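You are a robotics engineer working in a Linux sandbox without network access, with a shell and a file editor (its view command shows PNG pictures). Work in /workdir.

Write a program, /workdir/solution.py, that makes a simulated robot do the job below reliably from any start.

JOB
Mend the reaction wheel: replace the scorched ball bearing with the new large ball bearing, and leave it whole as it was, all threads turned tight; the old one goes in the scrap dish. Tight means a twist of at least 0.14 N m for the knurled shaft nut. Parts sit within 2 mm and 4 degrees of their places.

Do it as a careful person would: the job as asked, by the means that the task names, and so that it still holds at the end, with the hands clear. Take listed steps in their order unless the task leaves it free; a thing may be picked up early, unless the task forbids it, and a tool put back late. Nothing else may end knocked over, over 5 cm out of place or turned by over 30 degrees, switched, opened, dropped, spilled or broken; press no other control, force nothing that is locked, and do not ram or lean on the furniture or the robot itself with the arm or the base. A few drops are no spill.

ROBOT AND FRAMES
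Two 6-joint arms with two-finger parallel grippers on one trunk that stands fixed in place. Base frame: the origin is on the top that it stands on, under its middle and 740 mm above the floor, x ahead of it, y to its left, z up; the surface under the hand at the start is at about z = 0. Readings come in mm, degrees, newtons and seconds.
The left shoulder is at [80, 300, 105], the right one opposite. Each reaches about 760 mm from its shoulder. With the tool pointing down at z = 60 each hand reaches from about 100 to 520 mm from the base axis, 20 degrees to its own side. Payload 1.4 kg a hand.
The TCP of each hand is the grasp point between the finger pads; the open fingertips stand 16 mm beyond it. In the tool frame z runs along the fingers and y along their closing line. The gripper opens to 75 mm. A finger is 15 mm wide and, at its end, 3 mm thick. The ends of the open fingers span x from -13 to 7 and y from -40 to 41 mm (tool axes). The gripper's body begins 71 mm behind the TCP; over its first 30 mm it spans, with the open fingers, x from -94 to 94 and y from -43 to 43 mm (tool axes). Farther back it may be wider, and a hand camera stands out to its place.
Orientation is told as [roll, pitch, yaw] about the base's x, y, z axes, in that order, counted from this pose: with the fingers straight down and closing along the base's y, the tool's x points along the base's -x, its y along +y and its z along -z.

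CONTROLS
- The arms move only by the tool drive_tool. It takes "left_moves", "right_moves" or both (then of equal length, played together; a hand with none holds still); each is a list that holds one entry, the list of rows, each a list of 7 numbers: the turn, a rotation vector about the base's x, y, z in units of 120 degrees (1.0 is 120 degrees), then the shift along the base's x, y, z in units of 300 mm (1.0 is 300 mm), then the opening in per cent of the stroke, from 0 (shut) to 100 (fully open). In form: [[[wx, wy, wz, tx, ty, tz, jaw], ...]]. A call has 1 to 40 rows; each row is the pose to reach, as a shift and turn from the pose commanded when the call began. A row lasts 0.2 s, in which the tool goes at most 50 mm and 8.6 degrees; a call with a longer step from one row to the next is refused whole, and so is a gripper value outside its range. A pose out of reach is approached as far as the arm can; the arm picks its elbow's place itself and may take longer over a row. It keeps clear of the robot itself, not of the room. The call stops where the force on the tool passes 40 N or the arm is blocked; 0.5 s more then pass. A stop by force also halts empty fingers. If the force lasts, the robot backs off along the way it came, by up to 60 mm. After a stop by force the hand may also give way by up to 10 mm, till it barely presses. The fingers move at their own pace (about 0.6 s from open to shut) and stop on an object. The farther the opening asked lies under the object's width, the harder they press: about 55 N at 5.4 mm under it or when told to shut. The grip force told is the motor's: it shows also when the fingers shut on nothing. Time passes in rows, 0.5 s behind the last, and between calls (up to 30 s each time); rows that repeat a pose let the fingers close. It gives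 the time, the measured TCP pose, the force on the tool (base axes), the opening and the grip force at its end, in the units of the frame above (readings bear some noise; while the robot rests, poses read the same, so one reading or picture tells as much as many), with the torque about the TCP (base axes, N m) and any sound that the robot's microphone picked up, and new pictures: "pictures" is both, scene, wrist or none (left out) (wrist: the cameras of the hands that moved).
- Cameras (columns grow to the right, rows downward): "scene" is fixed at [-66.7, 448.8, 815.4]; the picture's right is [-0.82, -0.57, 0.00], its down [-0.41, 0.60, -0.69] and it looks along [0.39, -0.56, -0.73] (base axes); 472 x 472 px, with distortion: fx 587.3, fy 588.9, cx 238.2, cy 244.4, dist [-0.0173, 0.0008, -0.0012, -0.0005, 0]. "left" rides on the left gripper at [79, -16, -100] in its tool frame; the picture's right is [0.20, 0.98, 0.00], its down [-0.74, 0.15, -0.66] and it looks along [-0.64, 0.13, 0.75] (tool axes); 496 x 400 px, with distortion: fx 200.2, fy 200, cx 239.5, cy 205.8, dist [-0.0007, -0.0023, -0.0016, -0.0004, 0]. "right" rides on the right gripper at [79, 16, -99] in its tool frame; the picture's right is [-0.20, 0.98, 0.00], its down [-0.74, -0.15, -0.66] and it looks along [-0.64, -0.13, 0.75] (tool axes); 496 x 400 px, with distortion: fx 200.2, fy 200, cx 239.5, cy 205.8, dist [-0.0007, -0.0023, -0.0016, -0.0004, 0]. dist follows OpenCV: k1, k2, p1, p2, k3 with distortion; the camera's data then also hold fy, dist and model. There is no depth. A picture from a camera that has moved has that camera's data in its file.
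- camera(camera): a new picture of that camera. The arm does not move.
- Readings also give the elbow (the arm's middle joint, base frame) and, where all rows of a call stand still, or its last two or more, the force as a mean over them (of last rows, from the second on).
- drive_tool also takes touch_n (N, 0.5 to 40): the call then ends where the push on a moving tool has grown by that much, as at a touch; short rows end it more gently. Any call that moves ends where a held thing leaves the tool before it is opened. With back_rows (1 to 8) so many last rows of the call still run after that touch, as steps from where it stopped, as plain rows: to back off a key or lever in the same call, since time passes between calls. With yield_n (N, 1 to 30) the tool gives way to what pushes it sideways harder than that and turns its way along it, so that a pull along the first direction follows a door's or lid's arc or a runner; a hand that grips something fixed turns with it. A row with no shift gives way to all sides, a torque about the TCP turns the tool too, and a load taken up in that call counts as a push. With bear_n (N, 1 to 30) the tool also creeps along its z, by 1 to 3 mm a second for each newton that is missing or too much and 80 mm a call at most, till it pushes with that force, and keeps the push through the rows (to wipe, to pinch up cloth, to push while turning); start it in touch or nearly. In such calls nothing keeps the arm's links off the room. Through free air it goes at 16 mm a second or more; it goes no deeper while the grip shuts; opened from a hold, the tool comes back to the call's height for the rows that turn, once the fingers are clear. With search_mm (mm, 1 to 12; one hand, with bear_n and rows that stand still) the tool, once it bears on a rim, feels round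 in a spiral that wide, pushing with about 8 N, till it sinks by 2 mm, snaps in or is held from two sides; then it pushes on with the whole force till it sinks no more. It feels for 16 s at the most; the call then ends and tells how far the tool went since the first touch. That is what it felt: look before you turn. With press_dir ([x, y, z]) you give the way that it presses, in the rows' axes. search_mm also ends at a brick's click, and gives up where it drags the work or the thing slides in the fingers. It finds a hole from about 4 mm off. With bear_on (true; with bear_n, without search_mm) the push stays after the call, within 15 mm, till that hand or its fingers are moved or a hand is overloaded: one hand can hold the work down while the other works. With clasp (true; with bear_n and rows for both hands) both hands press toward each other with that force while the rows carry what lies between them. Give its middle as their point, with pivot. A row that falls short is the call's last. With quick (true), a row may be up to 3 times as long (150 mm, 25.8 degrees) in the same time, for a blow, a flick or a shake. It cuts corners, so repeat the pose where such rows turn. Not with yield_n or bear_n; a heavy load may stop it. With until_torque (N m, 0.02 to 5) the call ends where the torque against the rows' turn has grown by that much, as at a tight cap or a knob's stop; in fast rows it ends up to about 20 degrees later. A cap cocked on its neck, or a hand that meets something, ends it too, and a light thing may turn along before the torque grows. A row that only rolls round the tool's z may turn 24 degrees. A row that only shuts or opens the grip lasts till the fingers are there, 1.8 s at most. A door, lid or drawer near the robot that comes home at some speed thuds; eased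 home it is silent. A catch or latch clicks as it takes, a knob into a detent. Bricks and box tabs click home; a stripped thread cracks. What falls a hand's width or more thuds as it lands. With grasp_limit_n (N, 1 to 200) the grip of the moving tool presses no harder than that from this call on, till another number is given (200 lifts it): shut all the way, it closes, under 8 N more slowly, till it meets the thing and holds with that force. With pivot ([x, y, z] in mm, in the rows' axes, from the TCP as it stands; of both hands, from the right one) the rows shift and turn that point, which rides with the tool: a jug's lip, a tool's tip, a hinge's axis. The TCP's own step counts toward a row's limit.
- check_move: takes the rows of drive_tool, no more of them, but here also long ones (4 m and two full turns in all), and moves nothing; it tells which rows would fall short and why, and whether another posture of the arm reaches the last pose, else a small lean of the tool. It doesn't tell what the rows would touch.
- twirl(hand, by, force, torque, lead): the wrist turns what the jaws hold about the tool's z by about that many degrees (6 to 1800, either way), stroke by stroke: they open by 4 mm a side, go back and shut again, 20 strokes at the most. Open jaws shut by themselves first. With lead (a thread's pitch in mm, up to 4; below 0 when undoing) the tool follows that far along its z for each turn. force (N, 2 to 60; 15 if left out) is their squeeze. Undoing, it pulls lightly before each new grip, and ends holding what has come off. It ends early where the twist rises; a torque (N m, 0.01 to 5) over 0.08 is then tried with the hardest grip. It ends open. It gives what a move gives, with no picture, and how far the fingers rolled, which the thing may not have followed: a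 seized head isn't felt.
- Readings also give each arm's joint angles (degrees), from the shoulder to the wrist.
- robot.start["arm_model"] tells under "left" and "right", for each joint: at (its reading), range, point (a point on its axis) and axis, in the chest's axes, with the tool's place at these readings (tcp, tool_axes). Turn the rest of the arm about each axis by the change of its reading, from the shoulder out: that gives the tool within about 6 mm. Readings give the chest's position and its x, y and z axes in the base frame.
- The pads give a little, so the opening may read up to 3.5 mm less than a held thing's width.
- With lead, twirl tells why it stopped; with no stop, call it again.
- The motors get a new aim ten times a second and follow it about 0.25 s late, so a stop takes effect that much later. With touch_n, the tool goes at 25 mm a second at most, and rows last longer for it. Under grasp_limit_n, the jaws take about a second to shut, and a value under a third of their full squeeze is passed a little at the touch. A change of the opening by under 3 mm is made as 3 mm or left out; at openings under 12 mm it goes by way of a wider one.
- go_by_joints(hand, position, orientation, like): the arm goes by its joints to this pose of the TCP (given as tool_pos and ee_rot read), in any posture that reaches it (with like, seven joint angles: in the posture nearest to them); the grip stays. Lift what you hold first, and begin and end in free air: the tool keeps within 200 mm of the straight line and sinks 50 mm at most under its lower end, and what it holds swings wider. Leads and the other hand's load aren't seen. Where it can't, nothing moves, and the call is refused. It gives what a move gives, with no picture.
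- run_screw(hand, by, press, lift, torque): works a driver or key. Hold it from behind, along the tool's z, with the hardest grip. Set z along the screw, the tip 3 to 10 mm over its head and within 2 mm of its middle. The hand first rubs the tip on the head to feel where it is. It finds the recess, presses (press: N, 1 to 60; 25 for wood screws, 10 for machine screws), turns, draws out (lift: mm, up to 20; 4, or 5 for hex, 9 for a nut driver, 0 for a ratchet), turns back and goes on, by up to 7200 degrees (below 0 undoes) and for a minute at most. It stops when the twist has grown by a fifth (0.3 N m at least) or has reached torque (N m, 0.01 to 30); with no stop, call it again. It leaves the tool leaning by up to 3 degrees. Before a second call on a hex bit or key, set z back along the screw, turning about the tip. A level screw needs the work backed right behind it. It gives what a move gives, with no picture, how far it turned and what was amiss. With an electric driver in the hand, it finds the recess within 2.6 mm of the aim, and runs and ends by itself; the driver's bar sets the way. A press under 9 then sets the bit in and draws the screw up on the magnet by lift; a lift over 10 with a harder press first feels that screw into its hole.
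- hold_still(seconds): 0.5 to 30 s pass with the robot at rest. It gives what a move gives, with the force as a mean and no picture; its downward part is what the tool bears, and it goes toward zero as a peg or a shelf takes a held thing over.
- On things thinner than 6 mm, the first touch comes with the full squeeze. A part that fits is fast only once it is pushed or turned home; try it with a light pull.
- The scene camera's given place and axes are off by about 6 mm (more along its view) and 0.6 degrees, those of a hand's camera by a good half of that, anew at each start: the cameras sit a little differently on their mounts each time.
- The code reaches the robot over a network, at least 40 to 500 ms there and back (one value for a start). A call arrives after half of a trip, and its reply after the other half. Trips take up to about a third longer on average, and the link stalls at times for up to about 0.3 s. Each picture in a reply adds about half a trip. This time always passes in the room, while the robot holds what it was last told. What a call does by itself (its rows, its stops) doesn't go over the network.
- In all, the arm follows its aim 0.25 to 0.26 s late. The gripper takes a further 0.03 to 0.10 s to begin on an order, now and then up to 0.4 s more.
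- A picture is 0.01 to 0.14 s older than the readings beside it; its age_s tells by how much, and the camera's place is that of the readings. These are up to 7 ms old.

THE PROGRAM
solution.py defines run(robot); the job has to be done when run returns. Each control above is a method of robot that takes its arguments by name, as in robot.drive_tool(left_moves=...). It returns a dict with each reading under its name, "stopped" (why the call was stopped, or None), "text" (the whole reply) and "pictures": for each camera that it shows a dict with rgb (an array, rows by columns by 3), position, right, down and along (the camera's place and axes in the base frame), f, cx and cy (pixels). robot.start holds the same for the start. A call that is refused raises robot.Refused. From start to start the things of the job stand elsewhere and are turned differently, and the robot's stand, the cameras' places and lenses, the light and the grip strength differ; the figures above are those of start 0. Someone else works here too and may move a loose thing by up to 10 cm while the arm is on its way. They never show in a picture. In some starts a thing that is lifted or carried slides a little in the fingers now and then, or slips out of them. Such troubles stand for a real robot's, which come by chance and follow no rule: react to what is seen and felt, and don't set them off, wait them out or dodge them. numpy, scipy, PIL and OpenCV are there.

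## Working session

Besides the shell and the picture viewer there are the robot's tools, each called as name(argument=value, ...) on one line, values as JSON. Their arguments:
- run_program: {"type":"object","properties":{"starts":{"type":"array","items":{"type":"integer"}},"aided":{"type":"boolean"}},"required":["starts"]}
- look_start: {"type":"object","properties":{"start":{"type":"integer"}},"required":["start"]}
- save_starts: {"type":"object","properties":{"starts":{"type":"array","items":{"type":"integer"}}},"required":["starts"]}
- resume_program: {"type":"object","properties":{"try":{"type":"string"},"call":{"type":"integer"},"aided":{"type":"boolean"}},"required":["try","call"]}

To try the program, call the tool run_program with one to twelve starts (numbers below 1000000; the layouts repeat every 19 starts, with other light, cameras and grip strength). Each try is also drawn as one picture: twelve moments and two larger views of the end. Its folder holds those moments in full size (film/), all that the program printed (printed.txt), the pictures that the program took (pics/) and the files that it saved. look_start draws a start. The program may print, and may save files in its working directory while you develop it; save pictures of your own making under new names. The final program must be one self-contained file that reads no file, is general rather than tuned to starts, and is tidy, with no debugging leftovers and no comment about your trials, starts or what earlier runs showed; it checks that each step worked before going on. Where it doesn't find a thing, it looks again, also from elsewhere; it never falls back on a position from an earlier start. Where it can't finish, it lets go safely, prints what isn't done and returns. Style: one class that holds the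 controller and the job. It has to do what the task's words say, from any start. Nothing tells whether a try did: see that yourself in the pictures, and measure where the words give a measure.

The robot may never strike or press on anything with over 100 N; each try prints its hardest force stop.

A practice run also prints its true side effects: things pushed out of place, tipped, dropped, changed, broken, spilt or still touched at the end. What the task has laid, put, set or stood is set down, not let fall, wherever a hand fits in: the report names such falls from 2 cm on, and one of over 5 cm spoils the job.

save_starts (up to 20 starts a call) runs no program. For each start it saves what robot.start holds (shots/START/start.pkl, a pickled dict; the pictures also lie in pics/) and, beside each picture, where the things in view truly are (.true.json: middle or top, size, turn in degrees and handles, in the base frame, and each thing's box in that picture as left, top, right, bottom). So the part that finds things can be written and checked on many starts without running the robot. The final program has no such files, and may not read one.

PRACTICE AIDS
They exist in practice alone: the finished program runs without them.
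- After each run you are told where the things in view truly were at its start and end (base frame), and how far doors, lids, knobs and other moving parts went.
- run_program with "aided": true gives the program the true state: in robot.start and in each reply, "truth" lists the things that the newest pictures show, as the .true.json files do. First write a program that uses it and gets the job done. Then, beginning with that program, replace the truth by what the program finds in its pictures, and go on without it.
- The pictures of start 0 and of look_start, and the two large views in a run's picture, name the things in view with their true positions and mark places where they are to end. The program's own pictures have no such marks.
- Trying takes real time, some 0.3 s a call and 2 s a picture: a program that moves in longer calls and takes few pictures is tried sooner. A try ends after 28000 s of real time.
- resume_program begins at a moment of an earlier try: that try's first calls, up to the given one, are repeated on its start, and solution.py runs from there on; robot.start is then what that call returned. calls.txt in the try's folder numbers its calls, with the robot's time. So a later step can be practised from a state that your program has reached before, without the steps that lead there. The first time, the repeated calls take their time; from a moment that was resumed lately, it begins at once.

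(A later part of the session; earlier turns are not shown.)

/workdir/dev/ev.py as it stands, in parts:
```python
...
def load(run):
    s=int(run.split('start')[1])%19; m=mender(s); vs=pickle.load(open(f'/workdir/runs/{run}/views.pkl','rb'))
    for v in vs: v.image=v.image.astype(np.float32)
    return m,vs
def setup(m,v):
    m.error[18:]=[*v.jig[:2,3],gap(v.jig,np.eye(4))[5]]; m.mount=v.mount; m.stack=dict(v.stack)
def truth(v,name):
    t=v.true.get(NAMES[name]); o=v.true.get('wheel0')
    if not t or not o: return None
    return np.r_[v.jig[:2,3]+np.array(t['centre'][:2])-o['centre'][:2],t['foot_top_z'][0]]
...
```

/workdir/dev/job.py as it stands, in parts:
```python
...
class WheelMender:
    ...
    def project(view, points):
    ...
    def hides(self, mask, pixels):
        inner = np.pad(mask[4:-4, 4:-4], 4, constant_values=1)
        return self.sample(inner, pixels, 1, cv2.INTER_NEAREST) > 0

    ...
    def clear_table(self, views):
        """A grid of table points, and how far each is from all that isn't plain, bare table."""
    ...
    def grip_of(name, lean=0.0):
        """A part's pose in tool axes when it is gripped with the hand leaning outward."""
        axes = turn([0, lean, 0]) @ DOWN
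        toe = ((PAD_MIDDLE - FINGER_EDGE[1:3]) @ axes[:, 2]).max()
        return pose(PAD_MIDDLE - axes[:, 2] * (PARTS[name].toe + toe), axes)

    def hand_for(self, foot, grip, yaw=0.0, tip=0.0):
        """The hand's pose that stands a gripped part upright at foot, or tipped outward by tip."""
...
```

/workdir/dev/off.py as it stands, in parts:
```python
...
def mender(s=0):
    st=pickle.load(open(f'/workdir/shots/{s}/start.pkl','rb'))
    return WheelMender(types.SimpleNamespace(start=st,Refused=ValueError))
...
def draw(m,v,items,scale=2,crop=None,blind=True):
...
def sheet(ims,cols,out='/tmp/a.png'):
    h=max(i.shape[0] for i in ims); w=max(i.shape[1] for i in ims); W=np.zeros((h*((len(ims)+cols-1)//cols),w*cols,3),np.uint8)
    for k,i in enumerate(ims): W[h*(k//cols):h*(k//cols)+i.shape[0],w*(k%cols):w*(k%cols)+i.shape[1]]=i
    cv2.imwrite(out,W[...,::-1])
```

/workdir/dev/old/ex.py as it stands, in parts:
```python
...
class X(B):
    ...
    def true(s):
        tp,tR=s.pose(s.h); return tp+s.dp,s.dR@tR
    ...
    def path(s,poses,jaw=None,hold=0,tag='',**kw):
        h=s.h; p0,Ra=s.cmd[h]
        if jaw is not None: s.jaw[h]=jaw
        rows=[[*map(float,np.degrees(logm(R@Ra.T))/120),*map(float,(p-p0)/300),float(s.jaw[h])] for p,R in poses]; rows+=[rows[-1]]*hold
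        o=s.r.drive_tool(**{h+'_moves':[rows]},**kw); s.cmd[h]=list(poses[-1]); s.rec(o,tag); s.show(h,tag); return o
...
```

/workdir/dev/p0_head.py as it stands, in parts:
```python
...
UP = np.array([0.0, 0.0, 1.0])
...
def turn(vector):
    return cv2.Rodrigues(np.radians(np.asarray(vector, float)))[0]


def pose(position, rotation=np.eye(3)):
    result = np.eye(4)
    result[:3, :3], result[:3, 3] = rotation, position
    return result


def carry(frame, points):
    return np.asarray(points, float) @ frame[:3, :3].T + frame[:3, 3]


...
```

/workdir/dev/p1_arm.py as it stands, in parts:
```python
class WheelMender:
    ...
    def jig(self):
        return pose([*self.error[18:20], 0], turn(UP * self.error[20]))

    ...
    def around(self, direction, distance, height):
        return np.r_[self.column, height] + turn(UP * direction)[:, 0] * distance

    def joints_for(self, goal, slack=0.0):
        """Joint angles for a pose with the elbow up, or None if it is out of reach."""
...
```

run_program(starts=[18,5,6,7,9,10,13,14,15,16,17], aided=true)

```text
start 18: the program ran to its end; ended at 454 s after 227 calls; force stops 0; side effects: none; picture: runs/019_start18/film.png
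truly, at the start (base frame, mm): large ball bearing middle [126.0, 196.0, 5.0], turned -130.0 degrees; wheel cover middle [270.0, 180.0, 61.0], turned -90.0 degrees; scrap dish inside top [276.0, -7.0, 4.0], turned 2.0 degrees; leaflet middle [512.0, 130.0, 133.0], turned -78.0 degrees; scrap dish middle [276.0, -7.0, 11.0], turned 2.0 degrees
truly, at the end (base frame, mm): wheel cover middle [270.0, 180.0, 61.0], turned -90.0 degrees; scorched ball bearing middle [276.0, -9.0, 9.0], turned -117.0 degrees; scrap dish inside top [276.0, -7.0, 4.0], turned 2.0 degrees; metal wrist band middle [197.0, -620.0, 30.0], turned -90.0 degrees; scrap dish middle [276.0, -7.0, 11.0], turned 2.0 degrees; leaflet middle [512.0, 130.0, 133.0], turned -78.0 degrees; wrist band tester test button middle [347.0, -735.0, 83.0], slid to -0.0 (shut 0.0, open 5.0); metal wrist band middle [197.0, -762.0, 30.0], turned -60.0 degrees
truly, parts that move: wrist band tester test button slides from 0 (shut) to 5 (open) mm: -0 at the start, -0 to -0 on the way, -0 at the end
Trying again, as the cover slipped out of the fingers.
== recover: checkpoint 18 t=37 bias 
   TRUTH large bal [-144 16] z0 tilt0 | wheel cov [0 0] z19 tilt0 | scrap dis [6 -187] z0 tilt0
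The wheel is mended.
   TRUTH large bal [0 0] z26 tilt0 | wheel cov [0 0] z18 tilt0 | scrap dis [6 -187] z0 tilt0 | flywheel [0 0] z27 tilt0 | small bal [0 0] z54 tilt0 | knurled s [0 0] z65 tilt0 | scorched  [6 -189] z4 tilt0

start 5: the program ran to its end; ended at 468 s after 215 calls; force stops 0; side effects: none; picture: runs/019_start5/film.png
truly, at the start (base frame, mm): large ball bearing middle [99.0, -89.0, 5.0], turned 141.0 degrees; wheel cover middle [270.0, 80.0, 61.0], turned -90.0 degrees; scrap dish inside top [320.0, -210.0, 4.0], turned -90.0 degrees; scrap dish middle [320.0, -210.0, 11.0], turned -90.0 degrees; leaflet middle [539.0, 74.0, 133.0], turned -80.0 degrees
truly, at the end (base frame, mm): wheel cover middle [270.0, 80.0, 61.0], turned -91.0 degrees; scorched ball bearing middle [321.0, -213.0, 9.0], turned -108.0 degrees; scrap dish inside top [320.0, -210.0, 4.0], turned -90.0 degrees; leaflet middle [539.0, 74.0, 133.0], turned -80.0 degrees; metal wrist band middle [197.0, -720.0, 30.0], turned -90.0 degrees; scrap dish middle [320.0, -210.0, 11.0], turned -90.0 degrees; wrist band tester test button middle [347.0, -835.0, 83.0], slid to -0.0 (shut 0.0, open 5.0); metal wrist band middle [197.0, -862.0, 30.0], turned -60.0 degrees
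truly, parts that move: wrist band tester test button slides from 0 (shut) to 5 (open) mm: -0 at the start, -0 to -0 on the way, -0 at the end
The wheel is mended.
   TRUTH large bal [0 0] z26 tilt0 | wheel cov [0 0] z18 tilt0 | scrap dis [50 -290] z0 tilt0 | flywheel [0 0] z27 tilt0 | small bal [0 0] z54 tilt0 | knurled s [0 0] z65 tilt0 | scorched  [51 -293] z4 tilt0

start 6: the program ran to its end; ended at 495 s after 253 calls; force stops 1, the hardest at 40 N; side effects: none; picture: runs/019_start6/film.png
truly, at the start (base frame, mm): large ball bearing middle [121.0, -24.0, 5.0], turned 176.0 degrees; wheel cover middle [270.0, 80.0, 61.0], turned -90.0 degrees; scrap dish inside top [320.0, -210.0, 4.0], turned -90.0 degrees; scrap dish middle [320.0, -210.0, 11.0], turned -90.0 degrees; leaflet middle [506.0, -50.0, 133.0], turned -92.0 degrees
truly, at the end (base frame, mm): wheel cover middle [270.0, 80.0, 61.0], turned -93.0 degrees; scorched ball bearing middle [319.0, -210.0, 9.0], turned -107.0 degrees; scrap dish inside top [320.0, -210.0, 4.0], turned -90.0 degrees; leaflet middle [506.0, -50.0, 133.0], turned -92.0 degrees; metal wrist band middle [197.0, -720.0, 30.0], turned -90.0 degrees; scrap dish middle [320.0, -210.0, 11.0], turned -90.0 degrees; wrist band tester test button middle [347.0, -835.0, 83.0], slid to -0.0 (shut 0.0, open 5.0); metal wrist band middle [197.0, -862.0, 30.0], turned -60.0 degrees
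truly, parts that move: wrist band tester test button slides from 0 (shut) to 5 (open) mm: -0 at the start, -0 to -0 on the way, -0 at the end
Trying again, as the cover slipped out of the fingers.
== recover: checkpoint 17 t=37 bias 
   TRUTH large bal [-149 -104] z0 tilt0 | wheel cov [104 162] z0 tilt0 | scrap dis [50 -290] z0 tilt0 | flywheel [0 0] z27 tilt0 | small bal [0 0] z54 tilt0 | knurled s [0 0] z65 tilt0
Trying again, as the new bearing slipped out of the fingers.
== recover: checkpoint 111 t=224 bia
   TRUTH large bal [-141 -88] z0 tilt180 | wheel cov [104 162] z0 tilt0 | scrap dis [50 -290] z0 tilt0 | flywheel [-1 308] z0 tilt0 | small bal [-1 308] z27 tilt0 | knurled s [-117 18] z0 tilt0 | scorched  [49 -290] z4 tilt0
Trying again, as a move was cut short: stopped in row 2 (left hand): the force on the tool passed its limit at 40 N (the readings are from after the stop); the commanded pose is now the measured one.
== recover: checkpoint 156 t=290 bia
   TRUTH large bal [0 0] z26 tilt179 | wheel cov [104 162] z0 tilt0 | scrap dis [50 -290] z0 tilt0 | flywheel [0 0] z26 tilt1 | small bal [0 0] z54 tilt1 | knurled s [-117 18] z0 tilt0 | scorched  [49 -290] z4 tilt0
The wheel is mended.
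   TRUTH large bal [0 0] z26 tilt180 | wheel cov [0 0] z18 tilt0 | scrap dis [50 -290] z0 tilt0 | flywheel [0 0] z27 tilt0 | small bal [0 0] z54 tilt0 | knurled s [0 0] z65 tilt0 | scorched  [49 -290] z4 tilt0

start 7: the program ran to its end; ended at 447 s after 212 calls; force stops 0; side effects: none; picture: runs/019_start7/film.png
truly, at the start (base frame, mm): large ball bearing middle [165.0, -135.0, 5.0], turned 97.0 degrees; wheel cover middle [220.0, 80.0, 61.0], turned -90.0 degrees; scrap dish inside top [270.0, -210.0, 4.0], turned -90.0 degrees; scrap dish middle [270.0, -210.0, 11.0], turned -90.0 degrees; leaflet middle [470.0, -38.0, 133.0], turned -79.0 degrees
truly, at the end (base frame, mm): wheel cover middle [220.0, 80.0, 61.0], turned -90.0 degrees; scorched ball bearing middle [273.0, -210.0, 9.0], turned -105.0 degrees; scrap dish inside top [270.0, -210.0, 4.0], turned -90.0 degrees; leaflet middle [470.0, -38.0, 133.0], turned -79.0 degrees; metal wrist band middle [147.0, -720.0, 30.0], turned -90.0 degrees; scrap dish middle [270.0, -210.0, 11.0], turned -90.0 degrees; wrist band tester test button middle [297.0, -835.0, 83.0], slid to -0.0 (shut 0.0, open 5.0); metal wrist band middle [147.0, -862.0, 30.0], turned -60.0 degrees
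truly, parts that move: wrist band tester test button slides from 0 (shut) to 5 (open) mm: -0 at the start, -0 to -0 on the way, -0 at the end
The wheel is mended.
   TRUTH large bal [0 0] z26 tilt0 | wheel cov [0 0] z18 tilt0 | scrap dis [50 -290] z0 tilt0 | flywheel [0 0] z27 tilt0 | small bal [0 0] z54 tilt0 | knurled s [0 0] z65 tilt0 | scorched  [53 -290] z4 tilt0

start 9: the program ran to its end; ended at 465 s after 223 calls; force stops 0; side effects: none; picture: runs/019_start9/film.png
truly, at the start (base frame, mm): large ball bearing middle [212.0, -89.0, 5.0], turned -63.0 degrees; wheel cover middle [170.0, 80.0, 61.0], turned -90.0 degrees; scrap dish inside top [220.0, -210.0, 4.0], turned -90.0 degrees; scrap dish middle [220.0, -210.0, 11.0], turned -90.0 degrees; leaflet middle [395.0, -40.0, 133.0], turned -84.0 degrees
truly, at the end (base frame, mm): wheel cover middle [170.0, 80.0, 61.0], turned -91.0 degrees; scorched ball bearing middle [223.0, -213.0, 9.0], turned -100.0 degrees; scrap dish inside top [220.0, -210.0, 4.0], turned -90.0 degrees; leaflet middle [395.0, -39.0, 133.0], turned -85.0 degrees; scrap dish middle [220.0, -210.0, 11.0], turned -90.0 degrees; metal wrist band middle [97.0, -720.0, 30.0], turned -90.0 degrees; wrist band tester test button middle [247.0, -835.0, 83.0], slid to -0.0 (shut 0.0, open 5.0); metal wrist band middle [97.0, -862.0, 30.0], turned -60.0 degrees
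truly, parts that move: wrist band tester test button slides from 0 (shut) to 5 (open) mm: -0 at the start, -0 to -0 on the way, -0 at the end
Trying again, as the flywheel slipped out of the fingers.
== recover: checkpoint 117 t=234 bia
   TRUTH large bal [0 0] z26 tilt0 | wheel cov [114 170] z0 tilt0 | scrap dis [50 -290] z0 tilt0 | flywheel [15 412] z0 tilt0 | small bal [15 412] z27 tilt0 | knurled s [-44 -124] z0 tilt0 | scorched  [53 -293] z4 tilt0
The wheel is mended.
   TRUTH large bal [0 0] z26 tilt0 | wheel cov [0 0] z18 tilt0 | scrap dis [50 -290] z0 tilt0 | flywheel [0 0] z27 tilt0 | small bal [0 0] z54 tilt0 | knurled s [0 0] z65 tilt0 | scorched  [53 -293] z4 tilt0

start 10: the program ran to its end; ended at 567 s after 230 calls; force stops 0; side effects: none; picture: runs/019_start10/film.png
truly, at the start (base frame, mm): large ball bearing middle [194.0, -114.0, 5.0], turned 148.0 degrees; wheel cover middle [270.0, 30.0, 61.0], turned -90.0 degrees; scrap dish inside top [292.0, -178.0, 4.0], turned -87.0 degrees; scrap dish middle [292.0, -178.0, 11.0], turned -87.0 degrees; leaflet middle [556.0, 86.0, 133.0], turned -85.0 degrees
truly, at the end (base frame, mm): wheel cover middle [270.0, 30.0, 61.0], turned -88.0 degrees; scorched ball bearing middle [295.0, -180.0, 9.0], turned -100.0 degrees; scrap dish middle [292.0, -178.0, 11.0], turned -87.0 degrees; leaflet middle [556.0, 86.0, 133.0], turned -85.0 degrees; metal wrist band middle [197.0, -770.0, 30.0], turned -90.0 degrees
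Trying again, as the cover slipped out of the fingers.
== recover: checkpoint 18 t=46 bias 
   TRUTH large bal [-76 -144] z0 tilt0 | wheel cov [20 158] z0 tilt0 | scrap dis [22 -208] z0 tilt0 | flywheel [0 0] z27 tilt0 | small bal [0 0] z54 tilt0 | knurled s [0 0] z65 tilt0
Trying again, as the nut slipped out of the fingers.
== recover: checkpoint 192 t=494 bia
   TRUTH large bal [0 0] z26 tilt0 | wheel cov [20 158] z0 tilt0 | scrap dis [22 -208] z0 tilt0 | flywheel [0 0] z27 tilt0 | small bal [0 0] z54 tilt0 | knurled s [0 0] z65 tilt0 | scorched  [25 -210] z4 tilt0
The wheel is mended.
   TRUTH large bal [0 0] z26 tilt0 | wheel cov [0 0] z18 tilt0 | scrap dis [22 -208] z0 tilt0 | flywheel [0 0] z27 tilt0 | small bal [0 0] z54 tilt0 | knurled s [0 0] z65 tilt0 | scorched  [25 -210] z4 tilt0

start 13: the program ran to its end; ended at 485 s after 223 calls; force stops 0; side effects: none; picture: runs/019_start13/film.png
truly, at the start (base frame, mm): large ball bearing middle [89.0, -87.0, 5.0], turned -97.0 degrees; wheel cover middle [270.0, 80.0, 61.0], turned -90.0 degrees; scrap dish inside top [320.0, -210.0, 4.0], turned -90.0 degrees; scrap dish middle [320.0, -210.0, 11.0], turned -90.0 degrees; leaflet middle [476.0, 170.0, 133.0], turned -92.0 degrees
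truly, at the end (base frame, mm): wheel cover middle [270.0, 80.0, 61.0], turned -90.0 degrees; leaflet middle [476.0, 170.0, 133.0], turned -92.0 degrees; metal wrist band middle [197.0, -720.0, 30.0], turned -90.0 degrees; scrap dish middle [320.0, -210.0, 11.0], turned -90.0 degrees; wrist band tester test button middle [347.0, -835.0, 83.0], slid to -0.0 (shut 0.0, open 5.0); metal wrist band middle [197.0, -862.0, 30.0], turned -60.0 degrees
truly, parts that move: wrist band tester test button slides from 0 (shut) to 5 (open) mm: -0 at the start, -0 to -0 on the way, -0 at the end
Trying again, as the nut slipped out of the fingers.
== recover: checkpoint 179 t=418 bia
   TRUTH large bal [0 0] z26 tilt0 | wheel cov [6 170] z0 tilt0 | scrap dis [50 -290] z0 tilt0 | flywheel [0 0] z27 tilt0 | small bal [0 0] z54 tilt0 | knurled s [0 0] z65 tilt0 | scorched  [52 -294] z4 tilt0
The wheel is mended.
   TRUTH large bal [0 0] z26 tilt0 | wheel cov [0 0] z18 tilt0 | scrap dis [50 -290] z0 tilt0 | flywheel [0 0] z27 tilt0 | small bal [0 0] z54 tilt0 | knurled s [0 0] z65 tilt0 | scorched  [52 -294] z4 tilt0

start 14: the program ran to its end; ended at 470 s after 199 calls; force stops 0; side effects: none; picture: runs/019_start14/film.png
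truly, at the start (base frame, mm): large ball bearing middle [86.0, 70.0, 5.0], turned 171.0 degrees; wheel cover middle [220.0, 130.0, 61.0], turned -90.0 degrees; scrap dish inside top [257.0, -41.0, 4.0], turned -104.0 degrees; leaflet middle [438.0, 131.0, 133.0], turned -93.0 degrees; scrap dish middle [257.0, -41.0, 11.0], turned -104.0 degrees
truly, at the end (base frame, mm): wheel cover middle [220.0, 130.0, 61.0], turned -96.0 degrees; scorched ball bearing middle [257.0, -41.0, 9.0], turned -104.0 degrees; scrap dish inside top [257.0, -41.0, 4.0], turned -104.0 degrees; leaflet middle [438.0, 131.0, 133.0], turned -93.0 degrees; scrap dish middle [257.0, -41.0, 11.0], turned -104.0 degrees; metal wrist band middle [147.0, -670.0, 30.0], turned -90.0 degrees; wrist band tester test button middle [297.0, -785.0, 83.0], slid to -0.0 (shut 0.0, open 5.0); metal wrist band middle [147.0, -812.0, 30.0], turned -60.0 degrees
truly, parts that move: wrist band tester test button slides from 0 (shut) to 5 (open) mm: -0 at the start, -0 to -0 on the way, -0 at the end
Trying again, as the cover slipped out of the fingers.
== recover: checkpoint 12 t=31 bias 
   TRUTH large bal [-134 -60] z0 tilt0 | wheel cov [0 0] z19 tilt0 | scrap dis [37 -171] z0 tilt0
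The wheel is mended.
   TRUTH large bal [0 0] z26 tilt0 | wheel cov [0 0] z18 tilt0 | scrap dis [37 -171] z0 tilt0 | flywheel [0 0] z27 tilt0 | small bal [0 0] z54 tilt0 | knurled s [0 0] z65 tilt0 | scorched  [37 -171] z4 tilt0

start 15: the program ran to its end; ended at 427 s after 208 calls; force stops 0; side effects: none; picture: runs/019_start15/film.png
truly, at the start (base frame, mm): large ball bearing middle [326.0, -56.0, 5.0], turned -127.0 degrees; wheel cover middle [270.0, 80.0, 61.0], turned -90.0 degrees; scrap dish inside top [173.0, -166.0, 4.0], turned 121.0 degrees; leaflet middle [562.0, 165.0, 133.0], turned -87.0 degrees; scrap dish middle [173.0, -166.0, 11.0], turned 121.0 degrees
truly, at the end (base frame, mm): wheel cover middle [270.0, 80.0, 61.0], turned -89.0 degrees; scorched ball bearing middle [173.0, -165.0, 9.0], turned -120.0 degrees; scrap dish inside top [173.0, -166.0, 4.0], turned 120.0 degrees; metal wrist band middle [197.0, -720.0, 30.0], turned -90.0 degrees; leaflet middle [562.0, 165.0, 133.0], turned -87.0 degrees; scrap dish middle [173.0, -166.0, 11.0], turned 120.0 degrees; wrist band tester test button middle [347.0, -835.0, 83.0], slid to -0.0 (shut 0.0, open 5.0); metal wrist band middle [197.0, -862.0, 30.0], turned -60.0 degrees
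truly, parts that move: wrist band tester test button slides from 0 (shut) to 5 (open) mm: -0 at the start, -0 to -0 on the way, -0 at the end
The wheel is mended.
   TRUTH large bal [0 0] z26 tilt1 | wheel cov [0 0] z18 tilt0 | scrap dis [-97 -246] z0 tilt0 | flywheel [0 1] z26 tilt1 | small bal [0 0] z54 tilt1 | knurled s [0 0] z65 tilt0 | scorched  [-97 -245] z4 tilt0

start 16: the program ran to its end; ended at 444 s after 223 calls; force stops 0; side effects: none; picture: runs/019_start16/film.png
truly, at the start (base frame, mm): large ball bearing middle [128.0, 80.0, 5.0], turned 132.0 degrees; wheel cover middle [270.0, 80.0, 61.0], turned -90.0 degrees; scrap dish inside top [291.0, -94.0, 4.0], turned 104.0 degrees; scrap dish middle [291.0, -94.0, 11.0], turned 104.0 degrees; leaflet middle [519.0, -31.0, 133.0], turned -99.0 degrees
truly, at the end (base frame, mm): wheel cover middle [270.0, 80.0, 61.0], turned -90.0 degrees; scorched ball bearing middle [291.0, -93.0, 9.0], turned -105.0 degrees; scrap dish inside top [290.0, -95.0, 4.0], turned 104.0 degrees; scrap dish middle [290.0, -95.0, 11.0], turned 104.0 degrees; leaflet middle [519.0, -31.0, 133.0], turned -99.0 degrees; metal wrist band middle [197.0, -720.0, 30.0], turned -90.0 degrees; wrist band tester test button middle [347.0, -835.0, 83.0], slid to -0.0 (shut 0.0, open 5.0); metal wrist band middle [197.0, -862.0, 30.0], turned -60.0 degrees
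truly, parts that move: wrist band tester test button slides from 0 (shut) to 5 (open) mm: -0 at the start, -0 to -0 on the way, -0 at the end
Trying again, as the nut slipped out of the fingers.
== recover: checkpoint 182 t=387 bia
   TRUTH large bal [0 0] z26 tilt0 | wheel cov [10 170] z0 tilt0 | scrap dis [20 -175] z0 tilt0 | flywheel [0 0] z27 tilt0 | small bal [0 0] z54 tilt0 | knurled s [0 0] z65 tilt0 | scorched  [21 -173] z4 tilt0
The wheel is mended.
   TRUTH large bal [0 0] z26 tilt0 | wheel cov [0 0] z18 tilt0 | scrap dis [20 -175] z0 tilt0 | flywheel [0 0] z27 tilt0 | small bal [0 0] z54 tilt0 | knurled s [0 0] z65 tilt0 | scorched  [21 -173] z4 tilt0

start 17: the program ran to its end; ended at 2926 s after 923 calls; force stops 0; side effects: none; picture: runs/019_start17/film.png
truly, at the start (base frame, mm): large ball bearing middle [129.0, 48.0, 5.0], turned 164.0 degrees; wheel cover middle [270.0, 80.0, 61.0], turned -90.0 degrees; scrap dish inside top [298.0, -102.0, 4.0], turned 81.0 degrees; scrap dish middle [298.0, -102.0, 11.0], turned 81.0 degrees; leaflet middle [550.0, 29.0, 133.0], turned -103.0 degrees
truly, at the end (base frame, mm): flywheel middle [270.0, 80.0, 41.0], turned 67.0 degrees; small ball bearing middle [270.0, 80.0, 59.0], turned 66.0 degrees; knurled shaft nut middle [270.0, 80.0, 71.0], turned 41.0 degrees; wheel cover middle [285.0, 244.0, 43.0], turned -58.0 degrees; scorched ball bearing middle [296.0, -101.0, 9.0], turned -104.0 degrees; scrap dish inside top [298.0, -102.0, 4.0], turned 81.0 degrees; scrap dish middle [298.0, -102.0, 11.0], turned 81.0 degrees; leaflet middle [550.0, 29.0, 133.0], turned -103.0 degrees; metal wrist band middle [197.0, -720.0, 30.0], turned -90.0 degrees; wrist band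 tester test button middle [347.0, -835.0, 83.0], slid to -0.0 (shut 0.0, open 5.0)
truly, parts that move: wrist band tester test button slides from 0 (shut) to 5 (open) mm: -0 at the start, -0 to -0 on the way, -0 at the end
Trying again, as the nut slipped out of the fingers.
== recover: checkpoint 58 t=149 bias
   TRUTH large bal [-141 -32] z0 tilt0 | wheel cov [15 164] z0 tilt0 | scrap dis [28 -182] z0 tilt0 | flywheel [0 0] z27 tilt0 | small bal [0 0] z54 tilt0 | knurled s [-110 -115] z0 tilt180
Trying again, as the nut does not get tight.
== recover: checkpoint 243 t=649 bia
   TRUTH large bal [0 0] z26 tilt0 | wheel cov [15 164] z0 tilt0 | scrap dis [28 -182] z0 tilt0 | flywheel [0 0] z27 tilt0 | small bal [0 0] z54 tilt0 | knurled s [0 0] z65 tilt179 | scorched  [26 -181] z4 tilt0
Trying again, as a call was refused: 203 is not a number from 1 to 200.
== recover: checkpoint 357 t=1029 bi
   TRUTH large bal [0 0] z26 tilt0 | wheel cov [15 164] z0 tilt0 | scrap dis [28 -182] z0 tilt0 | flywheel [0 0] z27 tilt0 | small bal [0 0] z54 tilt0 | knurled s [0 0] z64 tilt180 | scorched  [26 -181] z4 tilt0
Trying again, as a call was refused: 203 is not a number from 1 to 200.
== recover: checkpoint 473 t=1412 bi
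   TRUTH large bal [0 0] z26 tilt0 | wheel cov [15 164] z0 tilt0 | scrap dis [28 -182] z0 tilt0 | flywheel [0 0] z27 tilt0 | small bal [0 0] z54 tilt0 | knurled s [-1 0] z64 tilt180 | scorched  [26 -181] z4 tilt0
Trying again, as a call was refused: 203 is not a number from 1 to 200.
== recover: checkpoint 588 t=1795 bi
   TRUTH large bal [0 0] z26 tilt0 | wheel cov [15 164] z0 tilt0 | scrap dis [28 -182] z0 tilt0 | flywheel [0 0] z27 tilt0 | small bal [0 0] z54 tilt0 | knurled s [0 0] z64 tilt180 | scorched  [26 -181] z4 tilt0
```

```bash
cd /workdir; for s in 18 6 9 10 14 17; do echo "--- $s"; grep -v "reg True\|  fit\|nut height" runs/019_start$s/log.txt | grep -B3 -m2 "left the tool\|passed its limit" | cut -c1-135; done
```

```text
--- 18
 15 t33 go [-2.5 0.1 119.7] miss [1.1 -0.6 13.4 -0.3 -0.6 -0.0] F [-2.6 -1.2 -16.8] Tz -0.10 w 28.8 {'push': 0.0}
   !! 16 None ['heard: pop']
 16 t34 go [-2.5 0.1 110.3] miss [-0.1 0.0 -9.8 0.6 1.2 0.1] F [-1.5 0.3 -2.6] Tz -0.02 w 28.8 {'push': 6.7}
   !! 17 stopped in row 7 (left hand): the held thing left the tool; the commanded pose is now the measured one ['stopped in row 7 (lef
--- 6
   !! 14 None ['heard: pop']
 14 t31 go [-1.0 1.3 111.2] miss [-0.8 1.1 -35.2 3.9 3.5 -0.0] F [0.1 -0.5 -1.4] Tz -0.02 w 29.0 {'push': 20.1}
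 15 t33 go [-1.0 1.3 173.7] miss [-0.2 0.1 -1.3 0.2 0.1 0.1] F [-2.3 2.5 -3.6] Tz 0.00 w 29.0 
   !! 16 stopped in row 11 (left hand): the held thing left the tool; the commanded pose is now the measured one ['heard: thud', 'stopp
--
 107 t218 go [-153.4 -100.5 21.7] miss [-0.8 -2.0 -1.1 -0.5 -0.0 0.1] F [2.1 1.4 4.8] Tz 0.01 w 51.5 
 108 jaw 0 -> 30.6 52.6 moved [-1.1 -1.5 -0.0 -0.4 0.3 -0.1]
 109 t220 go [-153.9 -99.6 41.2] miss [2.5 0.5 2.1 0.7 -0.2 0.3] F [0.0 -0.2 -2.4] Tz 0.00 w 30.6 
   !! 110 stopped in row 6 (left hand): the held thing left the tool; the commanded pose is now the measured one ['stopped in row 6 (le
--- 9
 114 jaw 0 -> 41.9 57.8 moved [-0.1 -0.2 0.1 0.1 -0.1 0.0]
 115 t232 go [17.8 407.8 47.7] miss [0.8 -1.0 -1.4 0.0 -0.2 0.3] F [0.7 -0.4 -4.6] Tz 0.03 w 41.7 
     reg False 
   !! 116 stopped in row 5 (left hand): the held thing left the tool; the commanded pose is now the measured one ['stopped in row 5 (le
--- 10
 14 t38 go [-0.9 0.5 110.6] miss [-1.6 2.8 -25.8 3.6 2.7 0.1] F [-1.4 1.3 -2.3] Tz -0.05 w 28.7 {'push': 13.4}
 15 t40 go [-0.9 0.5 173.7] miss [-1.7 1.1 -1.1 0.5 0.4 -0.1] F [-2.5 1.7 -3.1] Tz -0.01 w 28.7 
 16 t43 go [0.7 168.0 102.7] miss [-1.3 -0.7 -1.8 -0.0 0.0 -0.3] F [0.6 -0.3 0.8] Tz 0.02 w 29.2 
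   !! 17 stopped in row 1 (left hand): the held thing left the tool; the commanded pose is now the measured one ['stopped in row 1 (lef
--
 188 t478 go [-0.5 -0.8 84.1] miss [1.0 -2.5 2.8 -0.6 -0.4 -0.3] F [0.2 1.0 -1.5] Tz 0.03 w 44.0 
 189 t479 go [-0.5 -0.8 84.0] miss [-0.6 1.1 -1.0 0.2 0.3 0.0] F [-0.1 1.7 -1.6] Tz -0.01 w 44.0 
 190 jaw 0 -> 26.9 43.0 moved [-0.9 -0.2 0.4 0.1 0.1 -0.1]
   !! 191 stopped in row 36 (left hand): the held thing left the tool; the commanded pose is now the measured one ['stopped in row 36 (
--- 14
 9 jaw 0 -> 29.2 49.9 moved [-0.5 -0.6 0.2 -0.0 0.0 0.1]
   !! 10 None ['heard: pop']
 10 t28 go [-2.0 1.6 119.0] miss [-1.3 1.5 -0.7 0.3 0.4 -0.3] F [0.2 0.3 -1.6] Tz 0.04 w 29.2 {'push': 0.0}
   !! 11 stopped in row 7 (left hand): the held thing left the tool; the commanded pose is now the measured one ['stopped in row 7 (lef
--- 17
 54 t142 go [0.6 -1.0 93.3] miss [-0.1 2.2 -3.9 0.7 0.2 0.3] F [-1.2 1.4 -2.6] Tz 0.02 w 26.8 {'push': 4}
 55 t143 go [0.6 -1.0 106.0] miss [0.7 -0.2 1.5 0.0 -0.2 0.2] F [-1.2 0.2 -1.1] Tz 0.01 w 26.8 
 56 t145 go [-1.1 -0.2 106.0] miss [0.1 -0.5 -0.2 -0.2 0.1 0.2] F [1.0 -0.5 -1.2] Tz 0.01 w 26.8 
   !! 57 stopped in row 6 (left hand): the held thing left the tool; the commanded pose is now the measured one ['stopped in row 6 (lef
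```

```bash
cd /workdir
cat > /tmp/e8.py <<'EOF'
import sys; sys.path.insert(0,'/workdir/dev')
from ev import *
m=mender(0)
for lean in (-34,-24,40):
  for r in (150,200,250,300,350,400,450,500):
    g=m.grip_of('nut',lean)
    print(lean,r,''.join('#' if all(m.joints_for(m.hand_for(m.around(-30,r,h),g,y)) is not None for h in (0,30)) else ('+' if m.joints_for(m.hand_for(m.around(-30,r,0),g,y)) is not None else '.') for y in range(-130,131,10)))
m,vs=load('019_start17'); ims=[]
for v in vs:
    setup(m,v); t=truth(v,'nut'); tt=v.true.get('knurled shaft nut')
    if tt and tt['tilt']>170 and v.n<160 and not v.held and np.linalg.norm(t-v.eye)<260 and not m.hides(v.blind,m.project(v,[t+[0,0,7]]))[0]: print(v.n,np.linalg.norm(t-v.eye)); ims.append(draw(m,v,[],6,(t+[0,0,7],190),blind=False))
ims=ims[:5]
m,vs=load('019_start6')
for v in vs:
    setup(m,v); t=truth(v,'new bearing'); tt=v.true.get('large ball bearing')
    if 104<v.n<122 and not v.held and np.linalg.norm(t-v.eye)<200 and not m.hides(v.blind,m.project(v,[t+[0,0,7]]))[0]: print(v.n,tt['tilt']); ims.append(draw(m,v,[],6,(t+[0,0,7],190),blind=False))
sheet(ims[:10],5)
EOF
python3 /tmp/e8.py
```

```text
-34 150 ###########################
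-34 200 ###########################
-34 250 ##########+++++++##########
-34 300 ########+.........+########
-34 350 #######+...........+#######
-34 400 .#####...............#####.
-34 450 .####.................####.
-34 500 .###...................###.
-24 150 ###########################
-24 200 ###########################
-24 250 ###########################
-24 300 ###########+++++###########
-24 350 ########++.......++########
-24 400 .######.............######.
-24 450 .####+...............+####.
-24 500 .###...................###.
40 150 ......###############......
40 200 .....#################.....
40 250 ....###################....
40 300 ....###################....
40 350 ....###################....
40 400 ....###################....
40 450 ....###################....
40 500 .....#################.....
63 251.5097013615811
64 258.2279335248768
65 227.42966936324228
66 225.60635064779242
67 226.23018631900763
78 258.21974403866477
113 258.10828879314
132 256.8698869842117
133 258.1694237158058
134 174.56912091835997
135 143.33714905261462
142 147.06199167752362
143 142.84102405935897
147 143.35530043136004
148 142.7704681734794
152 144.7221391876829
153 141.77191807697437
157 142.46212509873473
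158 140.38000538731563
105 0
106 0
107 0
117 180
118 180
119 180
120 180
```

View /tmp/a.png

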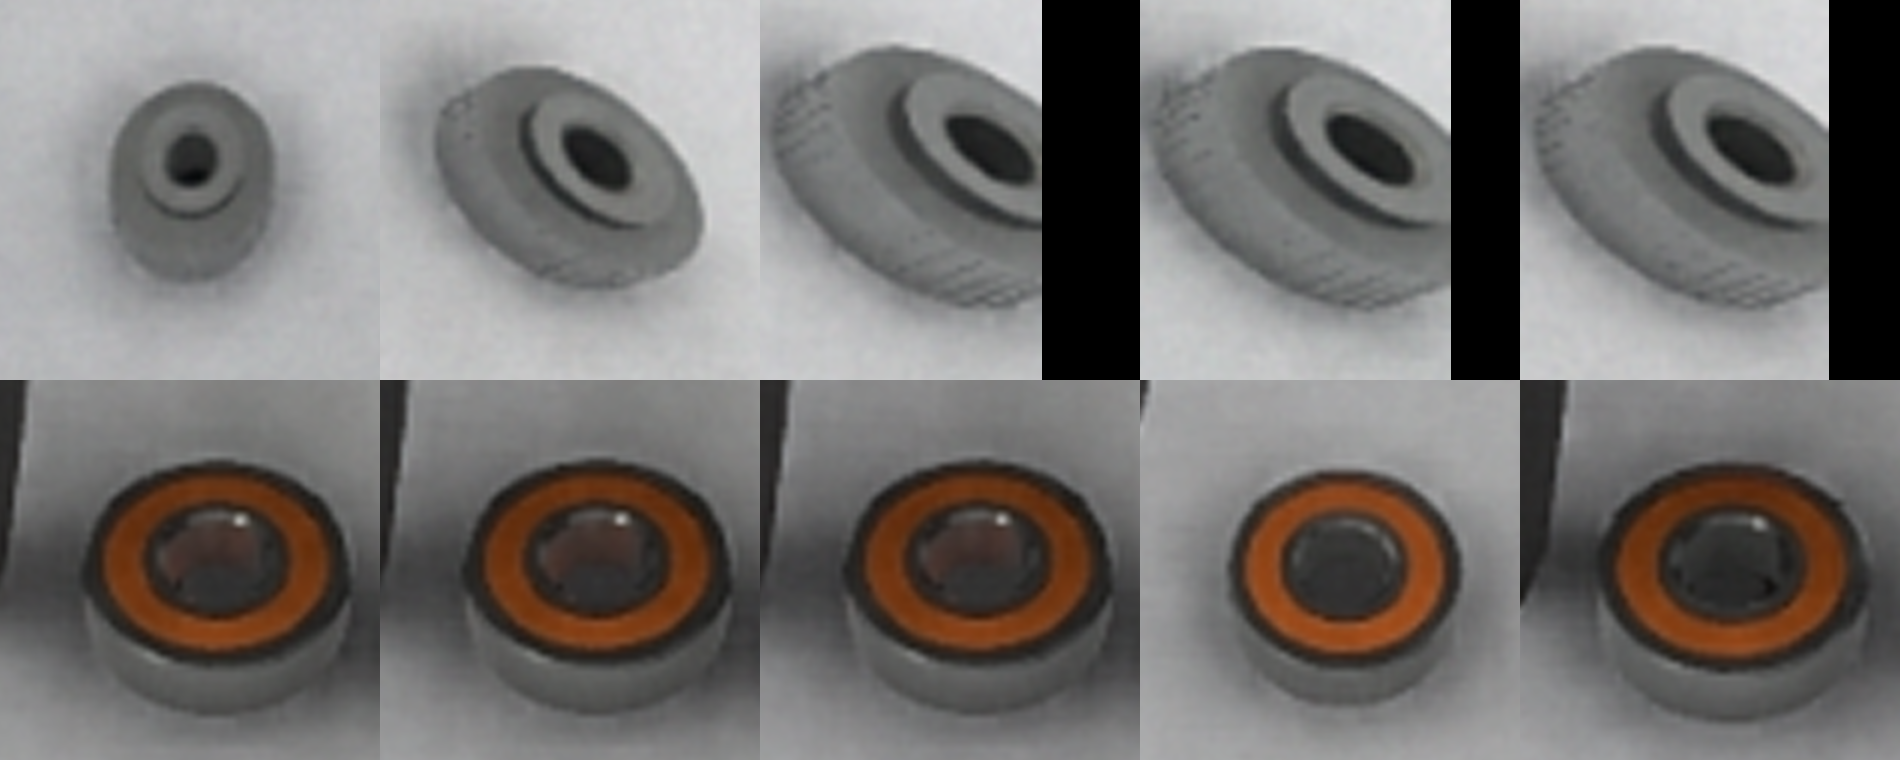

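```bash
cd /workdir; for s in 10 13 16; do echo "--- $s"; awk '/== tighten the nut/,/== fit the cover/' runs/019_start$s/log.txt | grep -v "reg True\|  fit\|TRUTH" | grep -B14 -A3 -m1 "left the tool" | cut -c1-125; done; tail -n +1 runs/019_start10/calls.txt | sed -n 180,192p | cut -c1-200
```

```text
--- 10
 181 t454 go [1.1 0.6 85.2] miss [3.7 0.7 -0.2 -0.3 0.6 -136.1] F [0.6 -0.4 -0.2] Tz -0.04 w 26.5 
 182 t457 go [-0.5 -0.8 84.0] miss [1.6 0.7 0.2 -0.1 -0.1 -0.2] F [2.6 -2.7 1.0] Tz -0.01 w 44.5 {'jaw': 44}
     nut height 0.11 guess 0.00
 183 t458 go [-0.5 -0.8 84.1] miss [0.4 -0.3 -0.6 0.2 0.1 -0.3] F [-0.3 -0.2 -0.9] Tz 0.00 w 44.5 
     nut height 0.02 guess 0.11
 184 jaw 0 -> 26.9 31.9 moved [1.0 0.1 -0.1 -0.1 -0.1 0.1]
 186 t472 go [0.1 0.2 84.6] miss [0.0 -1.0 0.1 0.7 0.2 -1.7] F [-0.8 -2.4 1.1] Tz 0.21 w 27.0 
 187 t476 go [-0.5 -0.8 84.0] miss [0.4 -1.2 2.5 -0.2 -0.2 -0.3] F [2.2 -1.6 1.2] Tz -0.05 w 44.0 {'jaw': 44}
     nut height 0.07 guess 0.00
 188 t478 go [-0.5 -0.8 84.1] miss [1.0 -2.5 2.8 -0.6 -0.4 -0.3] F [0.2 1.0 -1.5] Tz 0.03 w 44.0 
     nut height 0.02 guess 0.07
 189 t479 go [-0.5 -0.8 84.0] miss [-0.6 1.1 -1.0 0.2 0.3 0.0] F [-0.1 1.7 -1.6] Tz -0.01 w 44.0 
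     nut height -0.01 guess 0.02
 190 jaw 0 -> 26.9 43.0 moved [-0.9 -0.2 0.4 0.1 0.1 -0.1]
   !! 191 stopped in row 36 (left hand): the held thing left the tool; the commanded pose is now the measured one ['stopped i
Trying again, as the nut slipped out of the fingers.
== recover: checkpoint 192 t=494 bias [-0.11 -0.12 -0.07 -0.07 -0.03 -0.46] lag [0.41 0.64 0.45 0.25 0.41 0.56] err [0.5 0.5 
 193 jaw 42 -> 41.7 0.1 moved [0.1 -0.2 -0.1 -0.0 -0.0 -0.0]
--- 13
 167 t377 go [-0.5 -0.9 85.1] miss [-0.6 0.8 -1.1 0.1 0.2 -0.1] F [2.2 -0.9 1.5] Tz -0.03 w 43.8 {'jaw': 44}
     nut height 0.99 guess 1.10
 168 jaw 0 -> 26.9 30.1 moved [-0.8 0.2 -0.4 0.2 0.2 -0.0]
 170 t390 go [1.2 0.9 84.1] miss [-0.7 0.1 -0.5 0.1 0.4 0.0] F [0.5 -2.0 0.3] Tz 0.09 w 26.6 
 171 t394 go [-0.5 -0.9 84.2] miss [0.5 -0.6 1.4 -0.1 -0.2 -0.0] F [-0.4 0.8 -0.6] Tz -0.04 w 43.8 {'jaw': 44}
     nut height 0.19 guess 0.22
 172 jaw 0 -> 26.9 32.1 moved [0.4 -0.4 0.2 -0.1 -0.2 0.2]
   !! 173 stopped in row 22 (left hand): the torque grew by the amount asked; the commanded pose is now the measured one ['st
 174 t403 go [0.7 -0.1 83.6] miss [0.2 0.4 0.0 0.9 0.4 -129.8] F [1.3 -0.1 1.0] Tz -0.02 w 26.2 
 175 t406 go [-0.5 -0.9 84.0] miss [1.9 1.4 0.1 -0.1 -0.1 -0.4] F [0.4 -1.0 -0.1] Tz -0.03 w 44.4 {'jaw': 44}
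     nut height -0.08 guess 0.00
 176 t407 go [-0.5 -0.9 83.9] miss [-0.3 0.8 0.6 0.0 0.0 -0.7] F [-0.7 0.9 -0.5] Tz -0.03 w 44.4 
     nut height 0.12 guess -0.08
 177 jaw 0 -> 26.6 30.9 moved [-0.0 0.0 0.0 -0.1 -0.1 -0.0]
   !! 178 stopped in row 33 (left hand): the held thing left the tool; the commanded pose is now the measured one ['stopped i
Trying again, as the nut slipped out of the fingers.
== recover: checkpoint 179 t=418 bias [-0.28 0.10 -0.32 0.05 -0.06 -0.49] lag [0.32 0.60 0.50 0.29 0.33 0.47] err [-0.6 0.4 -
 180 jaw 42 -> 41.6 0.1 moved [1.1 1.0 0.2 0.3 -0.4 0.0]
--- 16
 170 t348 go [-0.4 -0.9 85.1] miss [0.5 0.1 -0.3 -0.1 -0.1 -0.1] F [1.8 -0.7 0.9] Tz -0.02 w 43.9 {'jaw': 44}
     nut height 1.09 guess 1.08
 171 jaw 0 -> 26.6 31.5 moved [0.3 -0.3 0.0 -0.1 -0.1 0.3]
 173 t360 go [0.8 0.4 84.5] miss [0.2 -0.5 -0.3 -0.0 0.1 -0.8] F [0.6 -1.4 0.3] Tz 0.05 w 26.6 
 174 t364 go [-0.4 -0.9 84.3] miss [-0.5 -0.1 0.1 0.1 -0.1 0.2] F [0.9 -1.0 0.5] Tz -0.02 w 44.6 {'jaw': 44}
     nut height 0.28 guess 0.32
 175 jaw 0 -> 27.0 31.6 moved [-0.3 0.3 -0.4 -0.1 -0.1 0.3]
   !! 176 stopped in row 22 (left hand): the torque grew by the amount asked; the commanded pose is now the measured one ['st
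 177 t373 go [1.2 0.6 83.7] miss [1.5 2.0 -0.2 0.0 1.1 -128.2] F [1.0 -0.2 1.2] Tz -0.06 w 26.3 
 178 t375 go [-0.4 -0.9 84.0] miss [2.1 1.1 0.1 -0.2 -0.2 -0.3] F [1.1 -2.6 0.1] Tz -0.03 w 44.3 {'jaw': 44}
     nut height -0.26 guess 0.00
 179 t376 go [-0.4 -0.9 83.7] miss [-0.4 0.9 0.5 0.0 0.1 -0.6] F [0.0 0.7 -0.7] Tz 0.05 w 44.3 
     nut height 0.08 guess -0.26
 180 jaw 0 -> 26.6 30.4 moved [-0.3 0.2 0.0 0.0 0.1 -0.1]
   !! 181 stopped in row 30 (left hand): the held thing left the tool; the commanded pose is now the measured one ['stopped i
Trying again, as the nut slipped out of the fingers.
== recover: checkpoint 182 t=387 bias [-0.18 0.00 -0.13 -0.01 0.08 -0.34] lag [0.26 0.64 0.53 0.25 0.31 0.50] err [-0.1 0.0 -
 183 jaw 42 -> 42.5 0.0 moved [0.1 0.0 0.0 -0.1 -0.1 0.0]
180 452.4 s drive_tool
181 453.8 s hold_still
182 456.6 s drive_tool
183 457.9 s drive_tool
184 460.1 s drive_tool
185 469.9 s drive_tool
186 472.2 s drive_tool
187 476.5 s drive_tool
188 477.9 s drive_tool
189 479.2 s drive_tool
190 481.2 s drive_tool
191 492.7 s drive_tool
192 494.1 s hold_still
```

```bash
cd /workdir; mkdir -p dev/bak3; cp dev/p[0-9]*.py dev/bak3/; cat > /tmp/e9.py <<'EOF'
import sys; sys.path.insert(0,'/workdir/dev')
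from ev import *
# bare-table maps
ims=[]
for run in ['019_start9','019_start15','018_start8','019_start14','019_start6','019_start13']:
    m,vs=load(run); setup(m,vs[4]); V=vs[:5]
    g,room=m.clear_table(V); im=(np.clip(room.reshape(300,-1),0,60)*3+(room.reshape(300,-1)>0)*70).astype(np.uint8); im=np.dstack([im]*3)
    t=V[0].true.get('leaflet') or vs[-1].true['leaflet']; o=V[0].true['wheel0']; c=np.array(t['centre'][:2])-o['centre'][:2]+m.jig[:2,3]
    P=carry(pose([*c,0],turn(UP*t['yaw'])),[[-210,-96,0],[210,-96,0],[210,96,0],[-210,96,0]])
    im=cv2.resize(im,None,fx=3,fy=3,interpolation=cv2.INTER_NEAREST)
    cv2.polylines(im,[np.c_[P[:,0]/5*3,(P[:,1]+750)/5*3].astype(np.int32)],True,(255,0,0))
    ims.append(im[100:850,:380][::-1]); print(run,t['size'],m.jig[:2,3])
sheet(ims,6)
EOF
python3 /tmp/e9.py
```

```text
019_start9 [420.0, 193.0, 265.0] [176.93  80.69]
019_start15 [420.0, 193.0, 265.0] [277.04  78.78]
018_start8 [420.0, 193.0, 265.0] [268.03  75.35]
019_start14 [420.0, 193.0, 265.0] [237.21 131.01]
019_start6 [420.0, 193.0, 265.0] [265.34  80.92]
019_start13 [420.0, 193.0, 265.0] [269.83  79.48]
```

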